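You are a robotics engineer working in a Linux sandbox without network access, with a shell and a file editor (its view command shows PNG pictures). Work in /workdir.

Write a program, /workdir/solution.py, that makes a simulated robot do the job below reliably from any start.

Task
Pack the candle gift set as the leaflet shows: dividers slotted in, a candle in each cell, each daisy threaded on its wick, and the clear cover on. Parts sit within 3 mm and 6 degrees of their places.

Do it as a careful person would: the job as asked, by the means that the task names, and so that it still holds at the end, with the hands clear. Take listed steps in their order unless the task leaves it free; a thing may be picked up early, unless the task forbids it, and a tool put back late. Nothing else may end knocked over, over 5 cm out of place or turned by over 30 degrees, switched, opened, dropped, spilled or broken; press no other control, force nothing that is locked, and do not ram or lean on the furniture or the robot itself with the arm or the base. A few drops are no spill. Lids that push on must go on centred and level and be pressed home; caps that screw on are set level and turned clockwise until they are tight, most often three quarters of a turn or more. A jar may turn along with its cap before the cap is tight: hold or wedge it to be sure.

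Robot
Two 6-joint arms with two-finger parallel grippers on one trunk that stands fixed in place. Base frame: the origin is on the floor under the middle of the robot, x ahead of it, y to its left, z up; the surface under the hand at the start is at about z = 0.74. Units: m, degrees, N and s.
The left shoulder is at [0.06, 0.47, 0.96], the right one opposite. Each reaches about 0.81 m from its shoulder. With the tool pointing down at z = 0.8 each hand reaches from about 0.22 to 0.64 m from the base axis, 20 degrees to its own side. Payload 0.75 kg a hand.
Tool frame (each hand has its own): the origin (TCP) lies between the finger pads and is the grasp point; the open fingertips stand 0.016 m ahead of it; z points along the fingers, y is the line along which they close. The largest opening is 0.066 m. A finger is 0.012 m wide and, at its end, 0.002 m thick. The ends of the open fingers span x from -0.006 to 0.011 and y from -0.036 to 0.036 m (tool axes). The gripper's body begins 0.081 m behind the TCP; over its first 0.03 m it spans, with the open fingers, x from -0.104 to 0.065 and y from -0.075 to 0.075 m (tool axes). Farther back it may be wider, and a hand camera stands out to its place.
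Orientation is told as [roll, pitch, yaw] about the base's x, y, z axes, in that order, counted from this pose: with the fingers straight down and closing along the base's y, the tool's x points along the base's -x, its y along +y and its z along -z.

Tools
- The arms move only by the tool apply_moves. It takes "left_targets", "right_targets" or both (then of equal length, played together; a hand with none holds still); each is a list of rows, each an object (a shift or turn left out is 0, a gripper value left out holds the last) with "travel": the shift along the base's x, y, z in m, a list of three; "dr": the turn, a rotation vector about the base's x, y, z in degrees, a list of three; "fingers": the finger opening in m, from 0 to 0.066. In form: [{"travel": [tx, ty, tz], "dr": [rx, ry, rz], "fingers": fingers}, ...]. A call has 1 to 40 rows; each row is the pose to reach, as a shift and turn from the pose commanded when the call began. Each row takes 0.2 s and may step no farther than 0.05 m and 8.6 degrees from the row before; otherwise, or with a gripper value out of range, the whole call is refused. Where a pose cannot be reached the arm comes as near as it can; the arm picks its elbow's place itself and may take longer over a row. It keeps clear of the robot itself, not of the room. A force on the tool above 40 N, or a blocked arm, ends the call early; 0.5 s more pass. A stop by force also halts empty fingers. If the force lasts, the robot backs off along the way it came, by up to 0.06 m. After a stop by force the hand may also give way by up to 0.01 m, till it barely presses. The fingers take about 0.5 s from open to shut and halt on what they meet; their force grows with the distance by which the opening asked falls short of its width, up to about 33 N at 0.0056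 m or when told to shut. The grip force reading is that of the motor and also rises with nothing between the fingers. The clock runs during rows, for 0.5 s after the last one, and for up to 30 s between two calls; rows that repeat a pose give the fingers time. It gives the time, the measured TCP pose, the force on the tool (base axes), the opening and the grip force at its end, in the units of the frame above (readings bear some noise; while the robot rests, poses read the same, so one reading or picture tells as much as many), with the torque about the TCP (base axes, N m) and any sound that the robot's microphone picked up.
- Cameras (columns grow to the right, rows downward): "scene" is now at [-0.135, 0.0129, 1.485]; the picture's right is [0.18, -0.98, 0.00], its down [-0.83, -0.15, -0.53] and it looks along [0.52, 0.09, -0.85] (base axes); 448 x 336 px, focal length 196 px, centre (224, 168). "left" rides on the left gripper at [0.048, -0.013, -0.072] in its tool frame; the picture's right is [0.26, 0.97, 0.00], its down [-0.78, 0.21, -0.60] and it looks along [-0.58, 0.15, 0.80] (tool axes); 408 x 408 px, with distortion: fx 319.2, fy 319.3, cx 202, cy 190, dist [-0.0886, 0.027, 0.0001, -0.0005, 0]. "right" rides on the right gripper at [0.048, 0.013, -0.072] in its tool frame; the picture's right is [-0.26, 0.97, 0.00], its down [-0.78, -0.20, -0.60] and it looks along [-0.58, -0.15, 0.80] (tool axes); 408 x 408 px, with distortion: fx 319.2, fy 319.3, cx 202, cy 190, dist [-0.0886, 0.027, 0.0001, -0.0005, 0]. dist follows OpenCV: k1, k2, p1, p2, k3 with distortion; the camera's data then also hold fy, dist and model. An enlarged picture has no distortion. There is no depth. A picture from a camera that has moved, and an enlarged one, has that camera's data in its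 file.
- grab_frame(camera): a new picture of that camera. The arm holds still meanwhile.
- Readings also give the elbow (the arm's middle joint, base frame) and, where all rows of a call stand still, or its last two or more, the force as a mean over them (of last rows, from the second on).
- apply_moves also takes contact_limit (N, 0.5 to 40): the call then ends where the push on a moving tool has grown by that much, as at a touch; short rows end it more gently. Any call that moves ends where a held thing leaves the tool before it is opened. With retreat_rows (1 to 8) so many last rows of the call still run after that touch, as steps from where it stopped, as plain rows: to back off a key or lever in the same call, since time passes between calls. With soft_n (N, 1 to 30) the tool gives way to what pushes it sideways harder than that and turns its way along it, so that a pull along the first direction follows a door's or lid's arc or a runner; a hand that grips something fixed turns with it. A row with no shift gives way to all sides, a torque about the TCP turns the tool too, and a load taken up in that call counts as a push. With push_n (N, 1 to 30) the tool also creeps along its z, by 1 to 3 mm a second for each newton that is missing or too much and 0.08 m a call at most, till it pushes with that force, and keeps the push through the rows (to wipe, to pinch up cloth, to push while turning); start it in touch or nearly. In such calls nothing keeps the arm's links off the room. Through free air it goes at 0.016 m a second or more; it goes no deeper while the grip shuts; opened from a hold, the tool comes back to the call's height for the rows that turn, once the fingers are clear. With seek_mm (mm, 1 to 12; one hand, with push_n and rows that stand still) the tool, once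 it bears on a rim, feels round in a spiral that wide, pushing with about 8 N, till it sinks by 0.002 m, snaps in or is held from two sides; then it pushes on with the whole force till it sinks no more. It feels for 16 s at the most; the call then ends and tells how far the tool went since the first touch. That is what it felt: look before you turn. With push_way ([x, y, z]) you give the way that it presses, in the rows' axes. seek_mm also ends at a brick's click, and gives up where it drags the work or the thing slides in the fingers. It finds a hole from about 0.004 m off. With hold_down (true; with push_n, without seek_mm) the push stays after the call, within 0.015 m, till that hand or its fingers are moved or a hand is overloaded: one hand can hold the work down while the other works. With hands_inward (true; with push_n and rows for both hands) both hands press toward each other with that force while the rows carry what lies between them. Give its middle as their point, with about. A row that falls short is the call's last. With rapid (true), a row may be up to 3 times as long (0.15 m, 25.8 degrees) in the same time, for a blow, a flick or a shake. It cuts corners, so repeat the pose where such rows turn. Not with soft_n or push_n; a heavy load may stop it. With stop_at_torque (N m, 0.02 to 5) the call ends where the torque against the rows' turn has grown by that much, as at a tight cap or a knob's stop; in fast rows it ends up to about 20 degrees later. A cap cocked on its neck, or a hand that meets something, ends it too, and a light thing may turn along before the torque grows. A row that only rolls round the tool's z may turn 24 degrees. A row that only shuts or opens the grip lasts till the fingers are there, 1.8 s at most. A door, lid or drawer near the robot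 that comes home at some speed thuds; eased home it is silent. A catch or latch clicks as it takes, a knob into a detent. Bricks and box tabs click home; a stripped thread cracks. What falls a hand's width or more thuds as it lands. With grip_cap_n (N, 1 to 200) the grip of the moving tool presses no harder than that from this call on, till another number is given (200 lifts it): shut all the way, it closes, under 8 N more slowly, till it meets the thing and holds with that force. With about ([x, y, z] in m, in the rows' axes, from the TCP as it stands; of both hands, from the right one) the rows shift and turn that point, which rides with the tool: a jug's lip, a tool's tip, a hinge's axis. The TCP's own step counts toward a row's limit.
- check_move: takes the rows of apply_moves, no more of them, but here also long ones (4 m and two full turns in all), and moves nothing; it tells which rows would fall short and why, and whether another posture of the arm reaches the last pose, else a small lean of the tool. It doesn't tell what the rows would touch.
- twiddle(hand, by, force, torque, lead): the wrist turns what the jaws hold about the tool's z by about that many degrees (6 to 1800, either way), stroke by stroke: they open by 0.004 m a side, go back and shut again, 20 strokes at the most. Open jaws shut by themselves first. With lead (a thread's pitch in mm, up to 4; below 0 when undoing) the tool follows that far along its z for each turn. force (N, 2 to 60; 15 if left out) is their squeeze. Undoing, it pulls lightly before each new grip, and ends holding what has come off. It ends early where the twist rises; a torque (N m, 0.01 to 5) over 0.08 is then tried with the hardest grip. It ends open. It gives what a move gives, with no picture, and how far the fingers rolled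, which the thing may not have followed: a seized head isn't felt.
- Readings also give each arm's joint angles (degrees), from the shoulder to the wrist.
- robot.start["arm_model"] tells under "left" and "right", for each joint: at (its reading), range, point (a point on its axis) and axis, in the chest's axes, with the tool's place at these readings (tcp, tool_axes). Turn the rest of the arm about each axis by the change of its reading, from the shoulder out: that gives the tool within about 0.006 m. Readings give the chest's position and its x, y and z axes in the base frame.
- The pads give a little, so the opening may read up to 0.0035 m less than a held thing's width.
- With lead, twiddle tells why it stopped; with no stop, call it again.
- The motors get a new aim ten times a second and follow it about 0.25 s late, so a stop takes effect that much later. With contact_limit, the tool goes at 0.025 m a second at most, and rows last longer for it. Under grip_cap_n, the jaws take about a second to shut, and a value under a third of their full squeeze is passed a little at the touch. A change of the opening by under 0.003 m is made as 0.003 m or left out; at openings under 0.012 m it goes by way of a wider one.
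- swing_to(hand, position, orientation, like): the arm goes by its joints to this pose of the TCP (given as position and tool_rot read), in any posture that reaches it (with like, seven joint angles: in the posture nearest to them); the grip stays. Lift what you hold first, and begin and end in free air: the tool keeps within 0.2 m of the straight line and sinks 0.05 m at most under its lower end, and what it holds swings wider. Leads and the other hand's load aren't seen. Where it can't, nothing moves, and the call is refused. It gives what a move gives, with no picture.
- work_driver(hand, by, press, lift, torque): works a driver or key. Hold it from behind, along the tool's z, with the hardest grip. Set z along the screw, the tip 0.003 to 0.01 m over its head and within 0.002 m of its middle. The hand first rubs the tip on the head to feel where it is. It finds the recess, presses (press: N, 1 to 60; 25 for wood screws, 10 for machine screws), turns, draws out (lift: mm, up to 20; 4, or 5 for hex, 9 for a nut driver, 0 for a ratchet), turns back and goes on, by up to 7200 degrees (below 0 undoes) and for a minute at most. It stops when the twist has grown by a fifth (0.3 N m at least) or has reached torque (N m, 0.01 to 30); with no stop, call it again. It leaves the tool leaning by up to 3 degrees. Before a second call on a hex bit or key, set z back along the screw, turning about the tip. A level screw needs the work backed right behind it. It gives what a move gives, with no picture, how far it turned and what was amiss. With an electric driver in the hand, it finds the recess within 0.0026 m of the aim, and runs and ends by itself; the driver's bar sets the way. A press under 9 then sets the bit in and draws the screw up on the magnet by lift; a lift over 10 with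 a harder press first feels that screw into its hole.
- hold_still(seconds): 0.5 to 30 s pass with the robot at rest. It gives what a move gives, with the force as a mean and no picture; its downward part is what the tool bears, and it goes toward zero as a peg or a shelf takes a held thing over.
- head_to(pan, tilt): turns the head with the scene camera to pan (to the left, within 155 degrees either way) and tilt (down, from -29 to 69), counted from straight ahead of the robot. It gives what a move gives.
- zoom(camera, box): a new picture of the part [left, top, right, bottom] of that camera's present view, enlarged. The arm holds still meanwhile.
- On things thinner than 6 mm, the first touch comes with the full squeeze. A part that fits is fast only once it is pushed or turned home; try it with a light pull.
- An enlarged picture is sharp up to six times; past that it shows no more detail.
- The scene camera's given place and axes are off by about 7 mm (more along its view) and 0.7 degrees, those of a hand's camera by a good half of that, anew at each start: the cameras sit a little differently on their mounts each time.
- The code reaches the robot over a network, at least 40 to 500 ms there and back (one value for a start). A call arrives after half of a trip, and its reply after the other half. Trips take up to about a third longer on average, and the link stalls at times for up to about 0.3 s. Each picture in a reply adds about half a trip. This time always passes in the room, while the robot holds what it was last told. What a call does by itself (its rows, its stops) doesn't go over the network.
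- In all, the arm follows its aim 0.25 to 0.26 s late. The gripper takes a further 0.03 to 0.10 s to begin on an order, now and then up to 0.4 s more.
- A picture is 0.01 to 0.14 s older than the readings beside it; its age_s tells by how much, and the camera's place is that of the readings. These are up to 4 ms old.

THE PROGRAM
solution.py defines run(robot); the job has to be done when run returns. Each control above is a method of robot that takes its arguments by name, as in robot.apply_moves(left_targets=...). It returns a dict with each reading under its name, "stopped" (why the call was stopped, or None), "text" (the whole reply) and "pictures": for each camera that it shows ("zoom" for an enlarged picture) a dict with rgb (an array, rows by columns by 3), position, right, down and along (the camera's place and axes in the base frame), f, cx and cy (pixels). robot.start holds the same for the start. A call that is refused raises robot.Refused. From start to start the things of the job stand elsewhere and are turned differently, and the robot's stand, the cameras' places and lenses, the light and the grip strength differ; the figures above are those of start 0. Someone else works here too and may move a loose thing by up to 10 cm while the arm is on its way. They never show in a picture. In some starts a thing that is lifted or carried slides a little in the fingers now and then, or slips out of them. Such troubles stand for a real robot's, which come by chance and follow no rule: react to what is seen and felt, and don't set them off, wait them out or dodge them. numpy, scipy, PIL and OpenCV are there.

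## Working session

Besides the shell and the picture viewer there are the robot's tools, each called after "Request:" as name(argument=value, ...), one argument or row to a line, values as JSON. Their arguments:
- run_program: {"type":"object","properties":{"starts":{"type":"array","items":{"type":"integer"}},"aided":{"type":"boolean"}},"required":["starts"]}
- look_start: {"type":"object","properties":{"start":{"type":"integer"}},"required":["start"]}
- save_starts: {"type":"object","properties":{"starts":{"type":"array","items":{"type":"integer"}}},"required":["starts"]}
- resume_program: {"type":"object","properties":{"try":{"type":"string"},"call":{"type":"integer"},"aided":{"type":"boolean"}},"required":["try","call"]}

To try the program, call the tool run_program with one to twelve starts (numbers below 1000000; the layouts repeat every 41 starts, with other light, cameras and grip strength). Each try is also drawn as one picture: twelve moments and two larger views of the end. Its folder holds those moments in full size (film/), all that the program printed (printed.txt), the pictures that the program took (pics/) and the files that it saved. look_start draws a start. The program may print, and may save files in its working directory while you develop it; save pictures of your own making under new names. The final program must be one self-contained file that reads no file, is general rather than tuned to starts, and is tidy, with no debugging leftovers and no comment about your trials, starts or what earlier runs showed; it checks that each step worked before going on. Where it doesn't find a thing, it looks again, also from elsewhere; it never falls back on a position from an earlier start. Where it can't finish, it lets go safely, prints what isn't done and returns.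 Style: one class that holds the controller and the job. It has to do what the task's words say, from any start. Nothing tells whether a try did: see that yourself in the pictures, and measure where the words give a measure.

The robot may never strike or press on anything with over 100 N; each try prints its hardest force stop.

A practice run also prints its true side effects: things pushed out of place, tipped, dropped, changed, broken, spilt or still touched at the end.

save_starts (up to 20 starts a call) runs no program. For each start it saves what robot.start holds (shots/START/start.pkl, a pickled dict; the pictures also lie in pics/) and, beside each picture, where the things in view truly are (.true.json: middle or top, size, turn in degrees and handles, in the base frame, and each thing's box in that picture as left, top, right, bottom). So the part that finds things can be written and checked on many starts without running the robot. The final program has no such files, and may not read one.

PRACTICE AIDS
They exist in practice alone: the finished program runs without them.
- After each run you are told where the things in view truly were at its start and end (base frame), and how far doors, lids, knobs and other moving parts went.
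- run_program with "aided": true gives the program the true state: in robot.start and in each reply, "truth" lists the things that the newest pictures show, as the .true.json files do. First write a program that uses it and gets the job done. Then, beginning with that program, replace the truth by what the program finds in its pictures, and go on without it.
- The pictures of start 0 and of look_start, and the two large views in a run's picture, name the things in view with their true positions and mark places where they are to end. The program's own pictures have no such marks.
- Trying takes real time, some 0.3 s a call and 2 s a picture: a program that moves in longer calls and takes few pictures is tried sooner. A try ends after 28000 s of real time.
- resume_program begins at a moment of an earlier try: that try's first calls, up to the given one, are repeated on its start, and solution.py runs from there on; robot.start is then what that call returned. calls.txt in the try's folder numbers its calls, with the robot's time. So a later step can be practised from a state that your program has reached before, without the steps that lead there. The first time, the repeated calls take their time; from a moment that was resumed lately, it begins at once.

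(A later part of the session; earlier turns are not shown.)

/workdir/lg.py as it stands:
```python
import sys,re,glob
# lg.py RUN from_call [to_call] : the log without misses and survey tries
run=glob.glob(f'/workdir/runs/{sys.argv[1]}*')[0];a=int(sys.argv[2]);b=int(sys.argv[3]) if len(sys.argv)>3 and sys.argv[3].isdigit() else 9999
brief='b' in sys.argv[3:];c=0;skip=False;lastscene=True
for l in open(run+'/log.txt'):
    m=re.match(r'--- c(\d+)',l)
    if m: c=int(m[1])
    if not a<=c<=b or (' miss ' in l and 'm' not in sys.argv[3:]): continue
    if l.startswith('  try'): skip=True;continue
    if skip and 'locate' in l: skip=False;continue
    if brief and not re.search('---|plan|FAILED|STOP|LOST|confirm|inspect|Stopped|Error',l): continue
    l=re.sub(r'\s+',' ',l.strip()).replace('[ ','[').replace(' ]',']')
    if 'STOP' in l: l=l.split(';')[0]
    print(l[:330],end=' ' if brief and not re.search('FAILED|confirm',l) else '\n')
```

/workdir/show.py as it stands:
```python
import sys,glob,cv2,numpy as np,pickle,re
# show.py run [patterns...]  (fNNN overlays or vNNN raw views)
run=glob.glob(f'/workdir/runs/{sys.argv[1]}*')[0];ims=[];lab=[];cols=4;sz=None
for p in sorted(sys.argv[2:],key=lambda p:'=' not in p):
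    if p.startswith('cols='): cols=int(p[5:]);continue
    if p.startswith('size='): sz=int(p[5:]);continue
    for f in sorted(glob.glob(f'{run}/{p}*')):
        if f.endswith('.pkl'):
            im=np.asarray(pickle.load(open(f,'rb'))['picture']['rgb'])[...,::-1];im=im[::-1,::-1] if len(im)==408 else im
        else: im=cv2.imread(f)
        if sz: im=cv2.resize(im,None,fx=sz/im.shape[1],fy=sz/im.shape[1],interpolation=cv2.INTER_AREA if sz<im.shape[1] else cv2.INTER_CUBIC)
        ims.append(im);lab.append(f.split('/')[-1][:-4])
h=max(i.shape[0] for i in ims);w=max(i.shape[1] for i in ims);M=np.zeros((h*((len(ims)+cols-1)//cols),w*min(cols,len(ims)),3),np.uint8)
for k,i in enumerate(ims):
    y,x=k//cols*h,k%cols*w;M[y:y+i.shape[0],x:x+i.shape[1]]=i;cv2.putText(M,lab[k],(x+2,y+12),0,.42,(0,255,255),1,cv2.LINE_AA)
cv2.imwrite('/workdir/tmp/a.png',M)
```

Request:
run_program(
  starts=[1,3,5,7,8,10,15,19],
  aided=true,
)

```text
start 1: the program ran to its end; ended at 890 s after 586 calls; force stops 0; side effects: none; picture: runs/039_start1/film.png
truly, at the start (base frame, m): long divider middle [0.406, 0.18, 0.766], turned -90.0 degrees; short divider middle [0.365, 0.335, 0.766], turned -90.0 degrees; short divider middle [0.365, 0.18, 0.766], turned -90.0 degrees; short divider middle [0.365, 0.025, 0.766], turned -90.0 degrees; ivory tulip candle middle [0.483, -0.175, 0.783], turned -10.0 degrees; orange wax daisy middle [0.306, 0.426, 0.753], turned -7.0 degrees; ivory tulip candle middle [0.571, -0.061, 0.783], turned -25.0 degrees; teal wax daisy middle [0.313, 0.307, 0.753], turned -25.0 degrees; ivory tulip candle middle [0.567, -0.162, 0.783], turned 14.0 degrees; lilac tulip candle middle [0.326, -0.053, 0.783], turned 169.0 degrees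; lilac tulip candle middle [0.399, -0.211, 0.783], turned 149.0 degrees; ivory tulip candle middle [0.41, -0.012, 0.783], turned 118.0 degrees; pink wax daisy middle [0.558, 0.381, 0.753], turned 57.0 degrees; ivory tulip candle middle [0.343, -0.114, 0.783], turned 2.0 degrees; teal wax daisy middle [0.295, 0.088, 0.753], turned -113.0 degrees; ivory tulip candle middle [0.498, -0.037, 0.783], turned 90.0 degrees
truly, at the end (base frame, m): long divider middle [0.513, 0.18, 0.771], turned -90.0 degrees; short divider middle [0.513, 0.18, 0.771], turned 0.0 degrees; short divider middle [0.513, 0.118, 0.771], turned 0.0 degrees; short divider middle [0.513, 0.242, 0.771], turned 0.0 degrees; ivory tulip candle middle [0.481, 0.212, 0.788], turned 44.0 degrees; orange wax daisy middle [0.545, 0.272, 0.807], turned 22.0 degrees; ivory tulip candle middle [0.481, 0.15, 0.788], turned 30.0 degrees; teal wax daisy middle [0.542, 0.212, 0.807], turned -23.0 degrees; ivory tulip candle middle [0.543, 0.211, 0.788], turned 60.0 degrees; pink wax daisy middle [0.543, 0.149, 0.807], turned 50.0 degrees; lilac tulip candle middle [0.543, 0.087, 0.788], turned -165.0 degrees; lilac tulip candle middle [0.482, 0.273, 0.788], turned 2.0 degrees; ivory tulip candle middle [0.481, 0.087, 0.788], turned 119.0 degrees; pink wax daisy middle [0.481, 0.212, 0.807], turned 71.0 degrees; ivory tulip candle middle [0.544, 0.272, 0.788], turned 75.0 degrees; teal wax daisy middle [0.482, 0.149, 0.807], turned -84.0 degrees
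The gift set is packed.
t889 cpu 182 tries [0, 0, 0, 0, 0, 0, 0, 0, 0, 3, 1, 1, 0, 0, 0, 0, 0, 0, 0]

start 3: the program ran to its end; ended at 911 s after 504 calls; force stops 0; side effects: none; picture: runs/039_start3/film.png
truly, at the start (base frame, m): long divider middle [0.406, 0.13, 0.766], turned -90.0 degrees; short divider middle [0.365, 0.285, 0.766], turned -90.0 degrees; short divider middle [0.365, 0.13, 0.766], turned -90.0 degrees; short divider middle [0.365, -0.025, 0.766], turned -90.0 degrees; ivory tulip candle middle [0.53, -0.268, 0.783], turned 131.0 degrees; ivory tulip candle middle [0.32, -0.153, 0.783], turned 167.0 degrees; teal wax daisy middle [0.307, 0.098, 0.753], turned 118.0 degrees; ivory tulip candle middle [0.609, -0.317, 0.758], turned 4.0 degrees; pink wax daisy middle [0.423, 0.332, 0.753], turned 127.0 degrees; lilac tulip candle middle [0.486, -0.089, 0.783], turned -4.0 degrees; lilac tulip candle middle [0.555, -0.148, 0.783], turned 38.0 degrees; ivory tulip candle middle [0.428, -0.324, 0.759], turned 10.0 degrees; pink wax daisy middle [0.321, 0.325, 0.753], turned -136.0 degrees; ivory tulip candle middle [0.578, -0.07, 0.783], turned 145.0 degrees; teal wax daisy middle [0.33, 0.15, 0.753], turned 70.0 degrees; ivory tulip candle middle [0.411, -0.115, 0.783], turned -19.0 degrees
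truly, at the end (base frame, m): long divider middle [0.513, 0.13, 0.771], turned -90.0 degrees; short divider middle [0.513, 0.13, 0.771], turned 0.0 degrees; short divider middle [0.513, 0.068, 0.771], turned 0.0 degrees; short divider middle [0.513, 0.192, 0.771], turned 0.0 degrees; ivory tulip candle middle [0.544, 0.162, 0.788], turned -179.0 degrees; orange wax daisy middle [0.544, 0.224, 0.807], turned 175.0 degrees; ivory tulip candle middle [0.481, 0.1, 0.788], turned -166.0 degrees; teal wax daisy middle [0.544, 0.162, 0.807], turned 147.0 degrees; ivory tulip candle middle [0.543, 0.224, 0.788], turned -75.0 degrees; pink wax daisy middle [0.543, 0.1, 0.807], turned 97.0 degrees; lilac tulip candle middle [0.545, 0.038, 0.788], turned 15.0 degrees; lilac tulip candle middle [0.482, 0.223, 0.788], turned 75.0 degrees; ivory tulip candle middle [0.482, 0.161, 0.788], turned -120.0 degrees; pink wax daisy middle [0.481, 0.161, 0.807], turned -136.0 degrees; ivory tulip candle middle [0.481, 0.037, 0.788], turned 150.0 degrees; teal wax daisy middle [0.482, 0.1, 0.807], turned 39.0 degrees
The gift set is packed.
t909 cpu 158 tries [0, 0, 0, 0, 0, 0, 0, 0, 0, 0, 0, 0, 0, 0, 0, 0, 0, 0, 0]

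start 5: the program ran to its end; ended at 805 s after 489 calls; force stops 0; side effects: none; picture: runs/039_start5/film.png
truly, at the start (base frame, m): long divider middle [0.406, 0.28, 0.766], turned -90.0 degrees; short divider middle [0.365, 0.435, 0.766], turned -90.0 degrees; short divider middle [0.365, 0.28, 0.766], turned -90.0 degrees; short divider middle [0.365, 0.125, 0.766], turned -90.0 degrees; ivory tulip candle middle [0.587, 0.059, 0.783], turned 75.0 degrees; ivory tulip candle middle [0.481, 0.013, 0.783], turned 57.0 degrees; teal wax daisy middle [0.423, 0.47, 0.753], turned 32.0 degrees; ivory tulip candle middle [0.581, -0.109, 0.783], turned -90.0 degrees; pink wax daisy middle [0.31, 0.438, 0.753], turned 137.0 degrees; lilac tulip candle middle [0.59, -0.01, 0.783], turned 109.0 degrees; lilac tulip candle middle [0.324, -0.006, 0.783], turned -113.0 degrees; ivory tulip candle middle [0.499, -0.12, 0.784], turned -139.0 degrees; pink wax daisy middle [0.3, 0.551, 0.753], turned 127.0 degrees; ivory tulip candle middle [0.422, 0.08, 0.783], turned -90.0 degrees; teal wax daisy middle [0.294, 0.179, 0.753], turned 150.0 degrees; ivory tulip candle middle [0.404, -0.053, 0.783], turned 21.0 degrees
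truly, at the end (base frame, m): long divider middle [0.513, 0.279, 0.771], turned -90.0 degrees; short divider middle [0.513, 0.28, 0.771], turned 0.0 degrees; short divider middle [0.513, 0.218, 0.771], turned 0.0 degrees; short divider middle [0.513, 0.342, 0.771], turned 0.0 degrees; ivory tulip candle middle [0.482, 0.188, 0.788], turned 75.0 degrees; orange wax daisy middle [0.542, 0.374, 0.807], turned 132.0 degrees; ivory tulip candle middle [0.544, 0.249, 0.788], turned 60.0 degrees; teal wax daisy middle [0.544, 0.312, 0.807], turned -72.0 degrees; ivory tulip candle middle [0.543, 0.373, 0.788], turned 45.0 degrees; pink wax daisy middle [0.545, 0.25, 0.807], turned 107.0 degrees; lilac tulip candle middle [0.481, 0.372, 0.788], turned 179.0 degrees; lilac tulip candle middle [0.545, 0.188, 0.788], turned -90.0 degrees; ivory tulip candle middle [0.481, 0.311, 0.788], turned -105.0 degrees; pink wax daisy middle [0.481, 0.311, 0.807], turned 96.0 degrees; ivory tulip candle middle [0.481, 0.249, 0.788], turned -89.0 degrees; teal wax daisy middle [0.481, 0.249, 0.807], turned 164.0 degrees
The gift set is packed.
t804 cpu 151 tries [0, 0, 0, 0, 0, 0, 0, 0, 0, 0, 0, 0, 0, 0, 0, 0, 0, 0, 0]

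start 7: the program ran to its end; ended at 1171 s after 650 calls; force stops 0; side effects: none; picture: runs/039_start7/film.png
truly, at the start (base frame, m): long divider middle [0.406, 0.13, 0.766], turned -90.0 degrees; short divider middle [0.365, 0.285, 0.766], turned -90.0 degrees; short divider middle [0.365, 0.13, 0.766], turned -90.0 degrees; short divider middle [0.365, -0.025, 0.766], turned -90.0 degrees; ivory tulip candle middle [0.578, -0.07, 0.783], turned -90.0 degrees; ivory tulip candle middle [0.578, -0.148, 0.783], turned -90.0 degrees; teal wax daisy middle [0.289, 0.106, 0.752], turned 70.0 degrees; ivory tulip candle middle [0.605, -0.232, 0.783], turned -116.0 degrees; pink wax daisy middle [0.316, 0.33, 0.753], turned -22.0 degrees; lilac tulip candle middle [0.485, -0.08, 0.783], turned -155.0 degrees; lilac tulip candle middle [0.5, -0.148, 0.783], turned -90.0 degrees; ivory tulip candle middle [0.528, -0.267, 0.783], turned -72.0 degrees; pink wax daisy middle [0.313, -0.115, 0.753], turned 68.0 degrees; ivory tulip candle middle [0.4, -0.08, 0.783], turned -91.0 degrees; teal wax daisy middle [0.403, -0.216, 0.753], turned 29.0 degrees; ivory tulip candle middle [0.441, -0.151, 0.783], turned 4.0 degrees
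truly, at the end (base frame, m): long divider middle [0.513, 0.13, 0.771], turned -90.0 degrees; short divider middle [0.513, 0.13, 0.771], turned 0.0 degrees; short divider middle [0.513, 0.068, 0.771], turned 0.0 degrees; short divider middle [0.513, 0.192, 0.771], turned 0.0 degrees; ivory tulip candle middle [0.544, 0.098, 0.788], turned -75.0 degrees; orange wax daisy middle [0.543, 0.224, 0.807], turned -63.0 degrees; ivory tulip candle middle [0.481, 0.162, 0.788], turned 1.0 degrees; teal wax daisy middle [0.542, 0.161, 0.807], turned -176.0 degrees; ivory tulip candle middle [0.543, 0.224, 0.788], turned 30.0 degrees; pink wax daisy middle [0.481, 0.162, 0.807], turned -20.0 degrees; lilac tulip candle middle [0.483, 0.224, 0.788], turned -15.0 degrees; lilac tulip candle middle [0.544, 0.036, 0.788], turned -74.0 degrees; ivory tulip candle middle [0.483, 0.099, 0.788], turned -15.0 degrees; pink wax daisy middle [0.544, 0.098, 0.807], turned 97.0 degrees; ivory tulip candle middle [0.482, 0.037, 0.788], turned -90.0 degrees; teal wax daisy middle [0.483, 0.099, 0.807], turned 76.0 degrees
The gift set is packed.
t1169 cpu 202 tries [0, 0, 0, 0, 1, 0, 0, 1, 0, 0, 0, 3, 0, 0, 0, 0, 0, 0, 0]

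start 8: the program ran to its end; ended at 1044 s after 598 calls; force stops 0; side effects: none; picture: runs/039_start8/film.png
truly, at the start (base frame, m): long divider middle [0.406, 0.18, 0.766], turned -90.0 degrees; short divider middle [0.365, 0.335, 0.766], turned -90.0 degrees; short divider middle [0.365, 0.18, 0.766], turned -90.0 degrees; short divider middle [0.365, 0.025, 0.766], turned -90.0 degrees; ivory tulip candle middle [0.525, 0.002, 0.783], turned 180.0 degrees; orange wax daisy middle [0.425, 0.354, 0.753], turned 64.0 degrees; ivory tulip candle middle [0.571, -0.085, 0.783], turned -136.0 degrees; teal wax daisy middle [0.294, 0.197, 0.753], turned 15.0 degrees; ivory tulip candle middle [0.648, -0.165, 0.759], turned -75.0 degrees; pink wax daisy middle [0.329, 0.386, 0.753], turned -3.0 degrees; lilac tulip candle middle [0.513, -0.217, 0.783], turned 86.0 degrees; lilac tulip candle middle [0.5, -0.098, 0.783], turned -90.0 degrees; ivory tulip candle middle [0.453, -0.173, 0.783], turned -172.0 degrees; pink wax daisy middle [0.324, -0.027, 0.753], turned -175.0 degrees; ivory tulip candle middle [0.422, -0.02, 0.783], turned -90.0 degrees; teal wax daisy middle [0.366, -0.158, 0.753], turned 127.0 degrees
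truly, at the end (base frame, m): long divider middle [0.512, 0.181, 0.771], turned -90.0 degrees; short divider middle [0.512, 0.181, 0.771], turned 0.0 degrees; short divider middle [0.512, 0.119, 0.771], turned 0.0 degrees; short divider middle [0.512, 0.243, 0.771], turned 0.0 degrees; ivory tulip candle middle [0.48, 0.086, 0.788], turned 179.0 degrees; orange wax daisy middle [0.543, 0.274, 0.807], turned 63.0 degrees; ivory tulip candle middle [0.481, 0.213, 0.788], turned -135.0 degrees; teal wax daisy middle [0.481, 0.15, 0.807], turned 29.0 degrees; ivory tulip candle middle [0.542, 0.211, 0.788], turned -44.0 degrees; pink wax daisy middle [0.481, 0.212, 0.807], turned -32.0 degrees; lilac tulip candle middle [0.481, 0.275, 0.788], turned -45.0 degrees; lilac tulip candle middle [0.543, 0.088, 0.788], turned -60.0 degrees; ivory tulip candle middle [0.544, 0.273, 0.788], turned -46.0 degrees; pink wax daisy middle [0.543, 0.15, 0.807], turned -144.0 degrees; ivory tulip candle middle [0.542, 0.15, 0.788], turned -75.0 degrees; teal wax daisy middle [0.542, 0.212, 0.807], turned -172.0 degrees
The gift set is packed.
t1043 cpu 176 tries [0, 0, 0, 0, 0, 0, 0, 0, 1, 0, 0, 0, 0, 0, 0, 0, 0, 0, 0]

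start 10: the program ran to its end; ended at 855 s after 530 calls; force stops 0; side effects: none; picture: runs/039_start10/film.png
truly, at the start (base frame, m): long divider middle [0.406, 0.08, 0.766], turned -90.0 degrees; short divider middle [0.365, 0.235, 0.766], turned -90.0 degrees; short divider middle [0.365, 0.08, 0.766], turned -90.0 degrees; short divider middle [0.365, -0.075, 0.766], turned -90.0 degrees; ivory tulip candle middle [0.578, -0.12, 0.783], turned -90.0 degrees; orange wax daisy middle [0.295, 0.003, 0.753], turned -69.0 degrees; ivory tulip candle middle [0.578, -0.198, 0.783], turned -90.0 degrees; teal wax daisy middle [0.592, 0.266, 0.753], turned 136.0 degrees; ivory tulip candle middle [0.61, -0.291, 0.783], turned 19.0 degrees; lilac tulip candle middle [0.5, -0.12, 0.783], turned -90.0 degrees; lilac tulip candle middle [0.515, -0.23, 0.783], turned 152.0 degrees; ivory tulip candle middle [0.5, -0.318, 0.783], turned -91.0 degrees; pink wax daisy middle [0.313, 0.165, 0.753], turned -111.0 degrees; ivory tulip candle middle [0.422, -0.12, 0.783], turned -90.0 degrees; teal wax daisy middle [0.393, -0.18, 0.753], turned 35.0 degrees; ivory tulip candle middle [0.376, -0.282, 0.783], turned -41.0 degrees
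truly, at the end (base frame, m): long divider middle [0.513, 0.08, 0.771], turned 90.0 degrees; short divider middle [0.513, 0.08, 0.771], turned 0.0 degrees; short divider middle [0.513, 0.018, 0.771], turned 0.0 degrees; short divider middle [0.513, 0.142, 0.771], turned 0.0 degrees; ivory tulip candle middle [0.543, 0.05, 0.788], turned -45.0 degrees; orange wax daisy middle [0.483, -0.012, 0.807], turned -84.0 degrees; ivory tulip candle middle [0.483, 0.049, 0.788], turned -60.0 degrees; teal wax daisy middle [0.483, 0.049, 0.807], turned 92.0 degrees; ivory tulip candle middle [0.544, 0.111, 0.788], turned 75.0 degrees; pink wax daisy middle [0.544, 0.049, 0.807], turned 133.0 degrees; lilac tulip candle middle [0.544, -0.013, 0.788], turned -75.0 degrees; lilac tulip candle middle [0.482, 0.173, 0.788], turned 179.0 degrees; ivory tulip candle middle [0.543, 0.174, 0.788], turned 59.0 degrees; pink wax daisy middle [0.481, 0.112, 0.807], turned -96.0 degrees; ivory tulip candle middle [0.482, -0.012, 0.788], turned -90.0 degrees; teal wax daisy middle [0.544, 0.111, 0.807], turned 65.0 degrees
The gift set is packed.
t854 cpu 153 tries [0, 0, 0, 0, 0, 0, 0, 0, 0, 0, 0, 0, 0, 0, 0, 0, 0, 0, 0]

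start 15: the program ran to its end; ended at 895 s after 521 calls; force stops 0; side effects: none; picture: runs/039_start15/film.png
truly, at the start (base frame, m): long divider middle [0.406, 0.18, 0.766], turned -90.0 degrees; short divider middle [0.365, 0.335, 0.766], turned -90.0 degrees; short divider middle [0.365, 0.18, 0.766], turned -90.0 degrees; short divider middle [0.365, 0.025, 0.766], turned -90.0 degrees; ivory tulip candle middle [0.396, -0.127, 0.783], turned 92.0 degrees; orange wax daisy middle [0.295, 0.446, 0.753], turned -127.0 degrees; ivory tulip candle middle [0.317, -0.062, 0.783], turned -16.0 degrees; teal wax daisy middle [0.43, 0.383, 0.753], turned 37.0 degrees; ivory tulip candle middle [0.565, -0.264, 0.758], turned -9.0 degrees; pink wax daisy middle [0.322, 0.373, 0.753], turned -58.0 degrees; lilac tulip candle middle [0.5, -0.02, 0.783], turned -90.0 degrees; lilac tulip candle middle [0.495, -0.176, 0.783], turned 16.0 degrees; ivory tulip candle middle [0.583, -0.097, 0.783], turned 155.0 degrees; pink wax daisy middle [0.312, 0.295, 0.753], turned -7.0 degrees; ivory tulip candle middle [0.317, 0.155, 0.783], turned 174.0 degrees; teal wax daisy middle [0.318, 0.09, 0.753], turned -90.0 degrees
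truly, at the end (base frame, m): long divider middle [0.514, 0.18, 0.771], turned -90.0 degrees; short divider middle [0.513, 0.179, 0.771], turned 0.0 degrees; short divider middle [0.514, 0.117, 0.771], turned 0.0 degrees; short divider middle [0.514, 0.242, 0.771], turned 0.0 degrees; ivory tulip candle middle [0.544, 0.212, 0.788], turned 105.0 degrees; orange wax daisy middle [0.545, 0.273, 0.807], turned -157.0 degrees; ivory tulip candle middle [0.483, 0.149, 0.788], turned 0.0 degrees; teal wax daisy middle [0.544, 0.212, 0.807], turned 37.0 degrees; ivory tulip candle middle [0.546, 0.273, 0.788], turned -75.0 degrees; pink wax daisy middle [0.482, 0.209, 0.807], turned -52.0 degrees; lilac tulip candle middle [0.545, 0.087, 0.788], turned -90.0 degrees; lilac tulip candle middle [0.482, 0.271, 0.788], turned 0.0 degrees; ivory tulip candle middle [0.545, 0.149, 0.788], turned -164.0 degrees; pink wax daisy middle [0.544, 0.15, 0.807], turned -6.0 degrees; ivory tulip candle middle [0.483, 0.088, 0.788], turned -180.0 degrees; teal wax daisy middle [0.482, 0.149, 0.807], turned -60.0 degrees
The gift set is packed.
t893 cpu 168 tries [0, 0, 0, 0, 0, 0, 0, 0, 0, 0, 0, 1, 0, 0, 0, 0, 0, 0, 0]

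start 19: the program ran to its end; ended at 914 s after 600 calls; force stops 0; side effects: none; picture: runs/039_start19/film.png
truly, at the start (base frame, m): long divider middle [0.406, 0.08, 0.766], turned -90.0 degrees; short divider middle [0.365, 0.235, 0.766], turned -90.0 degrees; short divider middle [0.365, 0.08, 0.766], turned -90.0 degrees; short divider middle [0.365, -0.075, 0.766], turned -90.0 degrees; ivory tulip candle middle [0.611, -0.313, 0.783], turned -14.0 degrees; orange wax daisy middle [0.397, 0.295, 0.753], turned 64.0 degrees; ivory tulip candle middle [0.651, -0.205, 0.773], turned -97.0 degrees; ivory tulip candle middle [0.537, -0.285, 0.783], turned 133.0 degrees; pink wax daisy middle [0.333, -0.216, 0.753], turned 168.0 degrees; lilac tulip candle middle [0.306, -0.121, 0.783], turned 180.0 degrees; lilac tulip candle middle [0.538, -0.177, 0.783], turned 87.0 degrees; ivory tulip candle middle [0.406, -0.286, 0.783], turned 6.0 degrees; pink wax daisy middle [0.322, 0.254, 0.753], turned 142.0 degrees; ivory tulip candle middle [0.473, -0.107, 0.783], turned -136.0 degrees; teal wax daisy middle [0.301, 0.007, 0.753], turned -67.0 degrees; ivory tulip candle middle [0.434, -0.224, 0.783], turned -16.0 degrees
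truly, at the end (base frame, m): long divider middle [0.513, 0.081, 0.771], turned 90.0 degrees; short divider middle [0.513, 0.08, 0.771], turned 0.0 degrees; short divider middle [0.513, 0.018, 0.771], turned 0.0 degrees; short divider middle [0.513, 0.142, 0.771], turned 0.0 degrees; ivory tulip candle middle [0.482, -0.013, 0.788], turned 14.0 degrees; orange wax daisy middle [0.543, 0.173, 0.807], turned 49.0 degrees; ivory tulip candle middle [0.481, 0.112, 0.788], turned -16.0 degrees; teal wax daisy middle [0.543, 0.112, 0.807], turned 124.0 degrees; ivory tulip candle middle [0.543, 0.112, 0.788], turned -165.0 degrees; pink wax daisy middle [0.48, 0.112, 0.807], turned -150.0 degrees; lilac tulip candle middle [0.544, -0.013, 0.788], turned 134.0 degrees; lilac tulip candle middle [0.481, 0.172, 0.788], turned 119.0 degrees; ivory tulip candle middle [0.542, 0.173, 0.788], turned 60.0 degrees; pink wax daisy middle [0.544, 0.051, 0.807], turned 100.0 degrees; ivory tulip candle middle [0.544, 0.051, 0.788], turned -135.0 degrees; teal wax daisy middle [0.484, 0.049, 0.807], turned -52.0 degrees
The gift set is packed.
t914 cpu 177 tries [0, 0, 0, 0, 1, 1, 0, 0, 0, 1, 0, 0, 0, 0, 0, 0, 0, 0, 0]
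```

```bash
cd /workdir; python3 score.py 039
```

```text
039_start1 ['END t889'] STOP 0 LOST 0 FAILED ['candle', 'candle', 'candle', 'candle', 'candle']
     candle 1.4 1.4 1.0 1.0 0.0 1.0 1.0 | daisy 1.4 2.2 1.0 1.4 0.0 | div z[0, 0, 0, 0]
039_start10 ['END t854'] STOP 0 LOST 0 FAILED []
     candle 1.4 1.0 0.0 0.0 0.0 1.4 1.0 | daisy 1.4 1.0 0.0 1.4 0.0 | div z[0, 0, 0, 0]
039_start15 ['END t893'] STOP 0 LOST 0 FAILED ['candle']
     candle 1.7 0.6 1.3 0.6 1.7 0.6 1.5 | daisy 0.6 1.7 1.7 1.7 0.9 | div z[0, 0, 0, 0]
039_start19 ['END t914'] STOP 0 LOST 0 FAILED ['candle', 'candle', 'candle']
     candle 0.3 1.3 1.2 0.3 1.6 2.0 1.7 | daisy 1.0 1.2 2.1 1.7 2.0 | div z[0, 0, 0, 0]
039_start3 ['END t909'] STOP 0 LOST 0 FAILED []
     candle 1.0 1.4 1.4 1.4 0.0 0.0 1.0 | daisy 1.0 1.0 1.4 1.0 1.0 | div z[0, 0, 0, 0]
039_start5 ['END t804'] STOP 0 LOST 0 FAILED []
     candle 1.2 0.2 1.0 1.3 1.6 1.0 1.0 | daisy 2.4 1.2 1.6 1.0 1.0 | div z[0, 0, 0, 0]
039_start7 ['END t1169'] STOP 0 LOST 0 FAILED ['candle', 'candle', 'candle', 'candle', 'candle']
     candle 1.0 1.4 1.4 1.4 1.0 1.0 0.0 | daisy 1.4 2.0 1.4 1.0 1.0 | div z[0, 0, 0, 0]
039_start8 ['END t1043'] STOP 0 LOST 0 FAILED ['candle']
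     candle 2.2 1.0 1.4 1.0 0.0 1.4 1.0 | daisy 0.0 0.0 0.0 0.0 1.0 | div z[0, 0, 0, 0]
```

```bash
cd /workdir; for n in 1 7 8 15 19; do echo "== $n"; python3 lg.py 039_start$n/ 0 b 2>/dev/null | grep -B1 -E "^FAILED|FAILED|inspect" | cut -c1-200; done 2>&1 | head -60; sed -i "s#glob.glob(f'/workdir/runs/{sys.argv\[1\]}\*')\[0\]#sorted(glob.glob(f'/workdir/runs/{sys.argv[1]}*'))[0]#" lg.py show.py; for n in 1 7 8 15 19; do echo "== $n"; python3 lg.py 039_start$n 0 b | grep -B1 -E "FAILED|inspect" | grep -v '^--$'| cut -c1-200; done; for n in 1 3 5 7 8 10 15 19; do sed -n '/plan cover/,$p' runs/039_start$n/log.txt | grep -E "tray|lined|seated|confirm|watch" | sed 's/\[.*//; s/\(0\...\)[0-9]*/\1/' | tr -s ' \n' ' '; echo; done
```

```text
== 1
== 7
== 8
== 15
== 19
== 1
--- c279 t453 plan candle ivory left direct [-170. -294. -0.] 0 confirm 1.9 [-1.8 0.5 0.7 0.1 -0. 0.]
FAILED candle ivory 0
--- c305 t484 plan candle ivory left direct [-33. 31. 6.] 0 FAILED candle ivory 0
--- c319 t496 plan candle lilac right relay [-114. -391. -0.] 0 --- c332 t520 plan candle lilac left direct [-195. -224. 0.] 0 confirm 2.0 [-0.9 1.8 -0.2 -0.1 -0.1 0.]
FAILED candle lilac 0
--- c359 t551 plan candle ivory left direct [-33. 31. 6.] 0 FAILED candle ivory 1
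confirm 1.1 [-0.1 0.4 1.5 -0. 0. -0.]
--- c404 t623 plan candle ivory right relay [-30. -355. -0.] 0 FAILED candle ivory 2
== 7
--- c123 t234 plan short divider card left direct [-148. -155. 0.] 0 confirm 0.8 [0.4 -0.6 0.1 -0.1 -0. -0.1]
--- c159 t292 plan candle lilac left direct [-28. -210. -0.] 0 FAILED candle lilac 0
--- c219 t414 plan candle ivory left direct [-72. -281. 0.] 0 confirm 2.4 [-1.1 -2.1 -0.1 0.2 0.1 -0.]
FAILED candle ivory 0
--- c321 t602 plan candle lilac right relay [-13. -278. -0.] 0 --- c336 t632 plan candle lilac left direct [-195. -91. 1.] 0 confirm 2.0 [-0.9 1.8 -0.1 0. -0. 0.]
FAILED candle lilac 0
--- c441 t818 plan candle lilac left direct [-195. -90. 1.] 0 confirm 0.8 [-0.4 -0.7 0.1 -0.1 -0.1 0.]
inspect candle lilac 2.9 --- c466 t851 plan candle lilac left direct [-28. 94. 4.] 0 FAILED candle lilac 1
--- c480 t867 plan candle lilac left direct [-30. 94. 4.] 0 FAILED candle lilac 2
== 8
--- c261 t460 plan candle ivory right relay [58. -265. 0.] 0 --- c276 t487 plan candle ivory left direct [-195. -151. 0.] 0 confirm 2.8 [1.9 2. 0.8 0. -0.1 0.]
FAILED candle ivory 0
== 15
--- c318 t563 plan candle ivory right relay [58. -412. 2.] 78 --- c333 t597 plan candle ivory left direct [-195. -165. 0.] 0 confirm 1.5 [0.5 0.9 1.6 0.1 0. -0.]
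--- c350 t630 plan candle lilac right relay [-18. -356. -0.] 0 FAILED candle lilac 0
--- c463 t809 plan daisy orange left direct [-218. 266. -1.] 4 confirm 0.4 [-0.4 -0.2 0.1 0. -0. 0.]
inspect candle ivory inf --- c489 t840 plan candle ivory left direct [32. 92. 6.] 0 confirm 1.5 [-0.2 0.9 1.7 0.1 -0. -0.]
== 19
--- c163 t262 plan candle lilac right direct [25. -257. -0.] 0 confirm 2.0 [1.7 -1.1 -0.2 -0. 0.2 0.]
FAILED candle lilac 0
--- c189 t294 plan candle ivory right direct [-40. -187. -0.] 0 confirm 2.2 [-2. 0.8 0.5 -0.1 0. 0.]
FAILED candle ivory 0
--- c276 t426 plan candle ivory right relay [-107. -366. 0.] 0 --- c291 t450 plan candle ivory left direct [-196. -16. 0.] 1 confirm 2.2 [0.8 2. 0. -0. -0. 0.]
FAILED candle ivory 0
 v241 tray 0.62 109 watch 242 0.19 watch 243 0.58 v244 tray 0.65 116 watch 245 0.22 watch 246 0.69 watch 249 0.49 lined watch 251 0.65 seated v253 tray 0.70 127 watch 255 0.68 confirm 2.2 
 v177 tray 0.67 109 watch 179 0.28 lined seated v186 tray 0.74 114 confirm 0.8 
 v174 tray 0.65 112 watch 175 0.50 v177 tray 0.68 116 watch 178 0.51 watch 179 0.63 lined watch 184 0.38 watch 185 0.66 lined seated v189 tray 0.74 114 confirm 2.4 
 v263 tray 0.77 121 watch 264 0.38 v266 tray 0.77 123 watch 267 0.39 watch 268 0.15 watch 270 0.40 watch 271 0.26 lined watch 273 0.69 seated v275 tray 0.70 102 confirm 1.9 
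 v213 tray 0.64 114 watch 214 0.49 watch 218 0.22 lined watch 219 0.47 watch 220 0.68 seated v222 tray 0.65 111 watch 223 0.47 watch 224 0.68 confirm 0.8 
 v189 tray 0.46 91 watch 191 0.31 watch 193 0.41 lined seated v198 tray 0.51 58 confirm 0.4 
 v208 tray 0.69 119 watch 209 0.47 watch 210 0.69 watch 212 0.14 watch 213 0.63 lined watch 215 0.63 seated v217 tray 0.66 130 watch 219 0.64 confirm 1.3 
 v222 tray 0.81 137 watch 223 0.40 watch 224 0.59 watch 227 0.60 lined watch 230 0.20 lined watch 232 0.60 seated v234 tray 0.68 66 watch 236 0.56 confirm 0.7 
```

```bash
cd /workdir; cat > ends.py <<'E'
import sys,glob,pickle,cv2,numpy as np
ims=[]
for run in sorted(glob.glob('/workdir/runs/%s*'%sys.argv[1])):
    f=sorted(glob.glob(run+'/v*scene.pkl'))[-1];im=np.ascontiguousarray(np.asarray(pickle.load(open(f,'rb'))['picture']['rgb'])[40:290,:,::-1]);cv2.putText(im,run.split('/')[-1],(2,12),0,.45,(0,0,0),1,cv2.LINE_AA);ims.append(im)
while len(ims)%3: ims.append(0*ims[0])
cv2.imwrite('/workdir/tmp/a.png',np.vstack([np.hstack(ims[k:k+3]) for k in range(0,len(ims),3)]))
E
python3 ends.py 039
```

```text
(no output)
```

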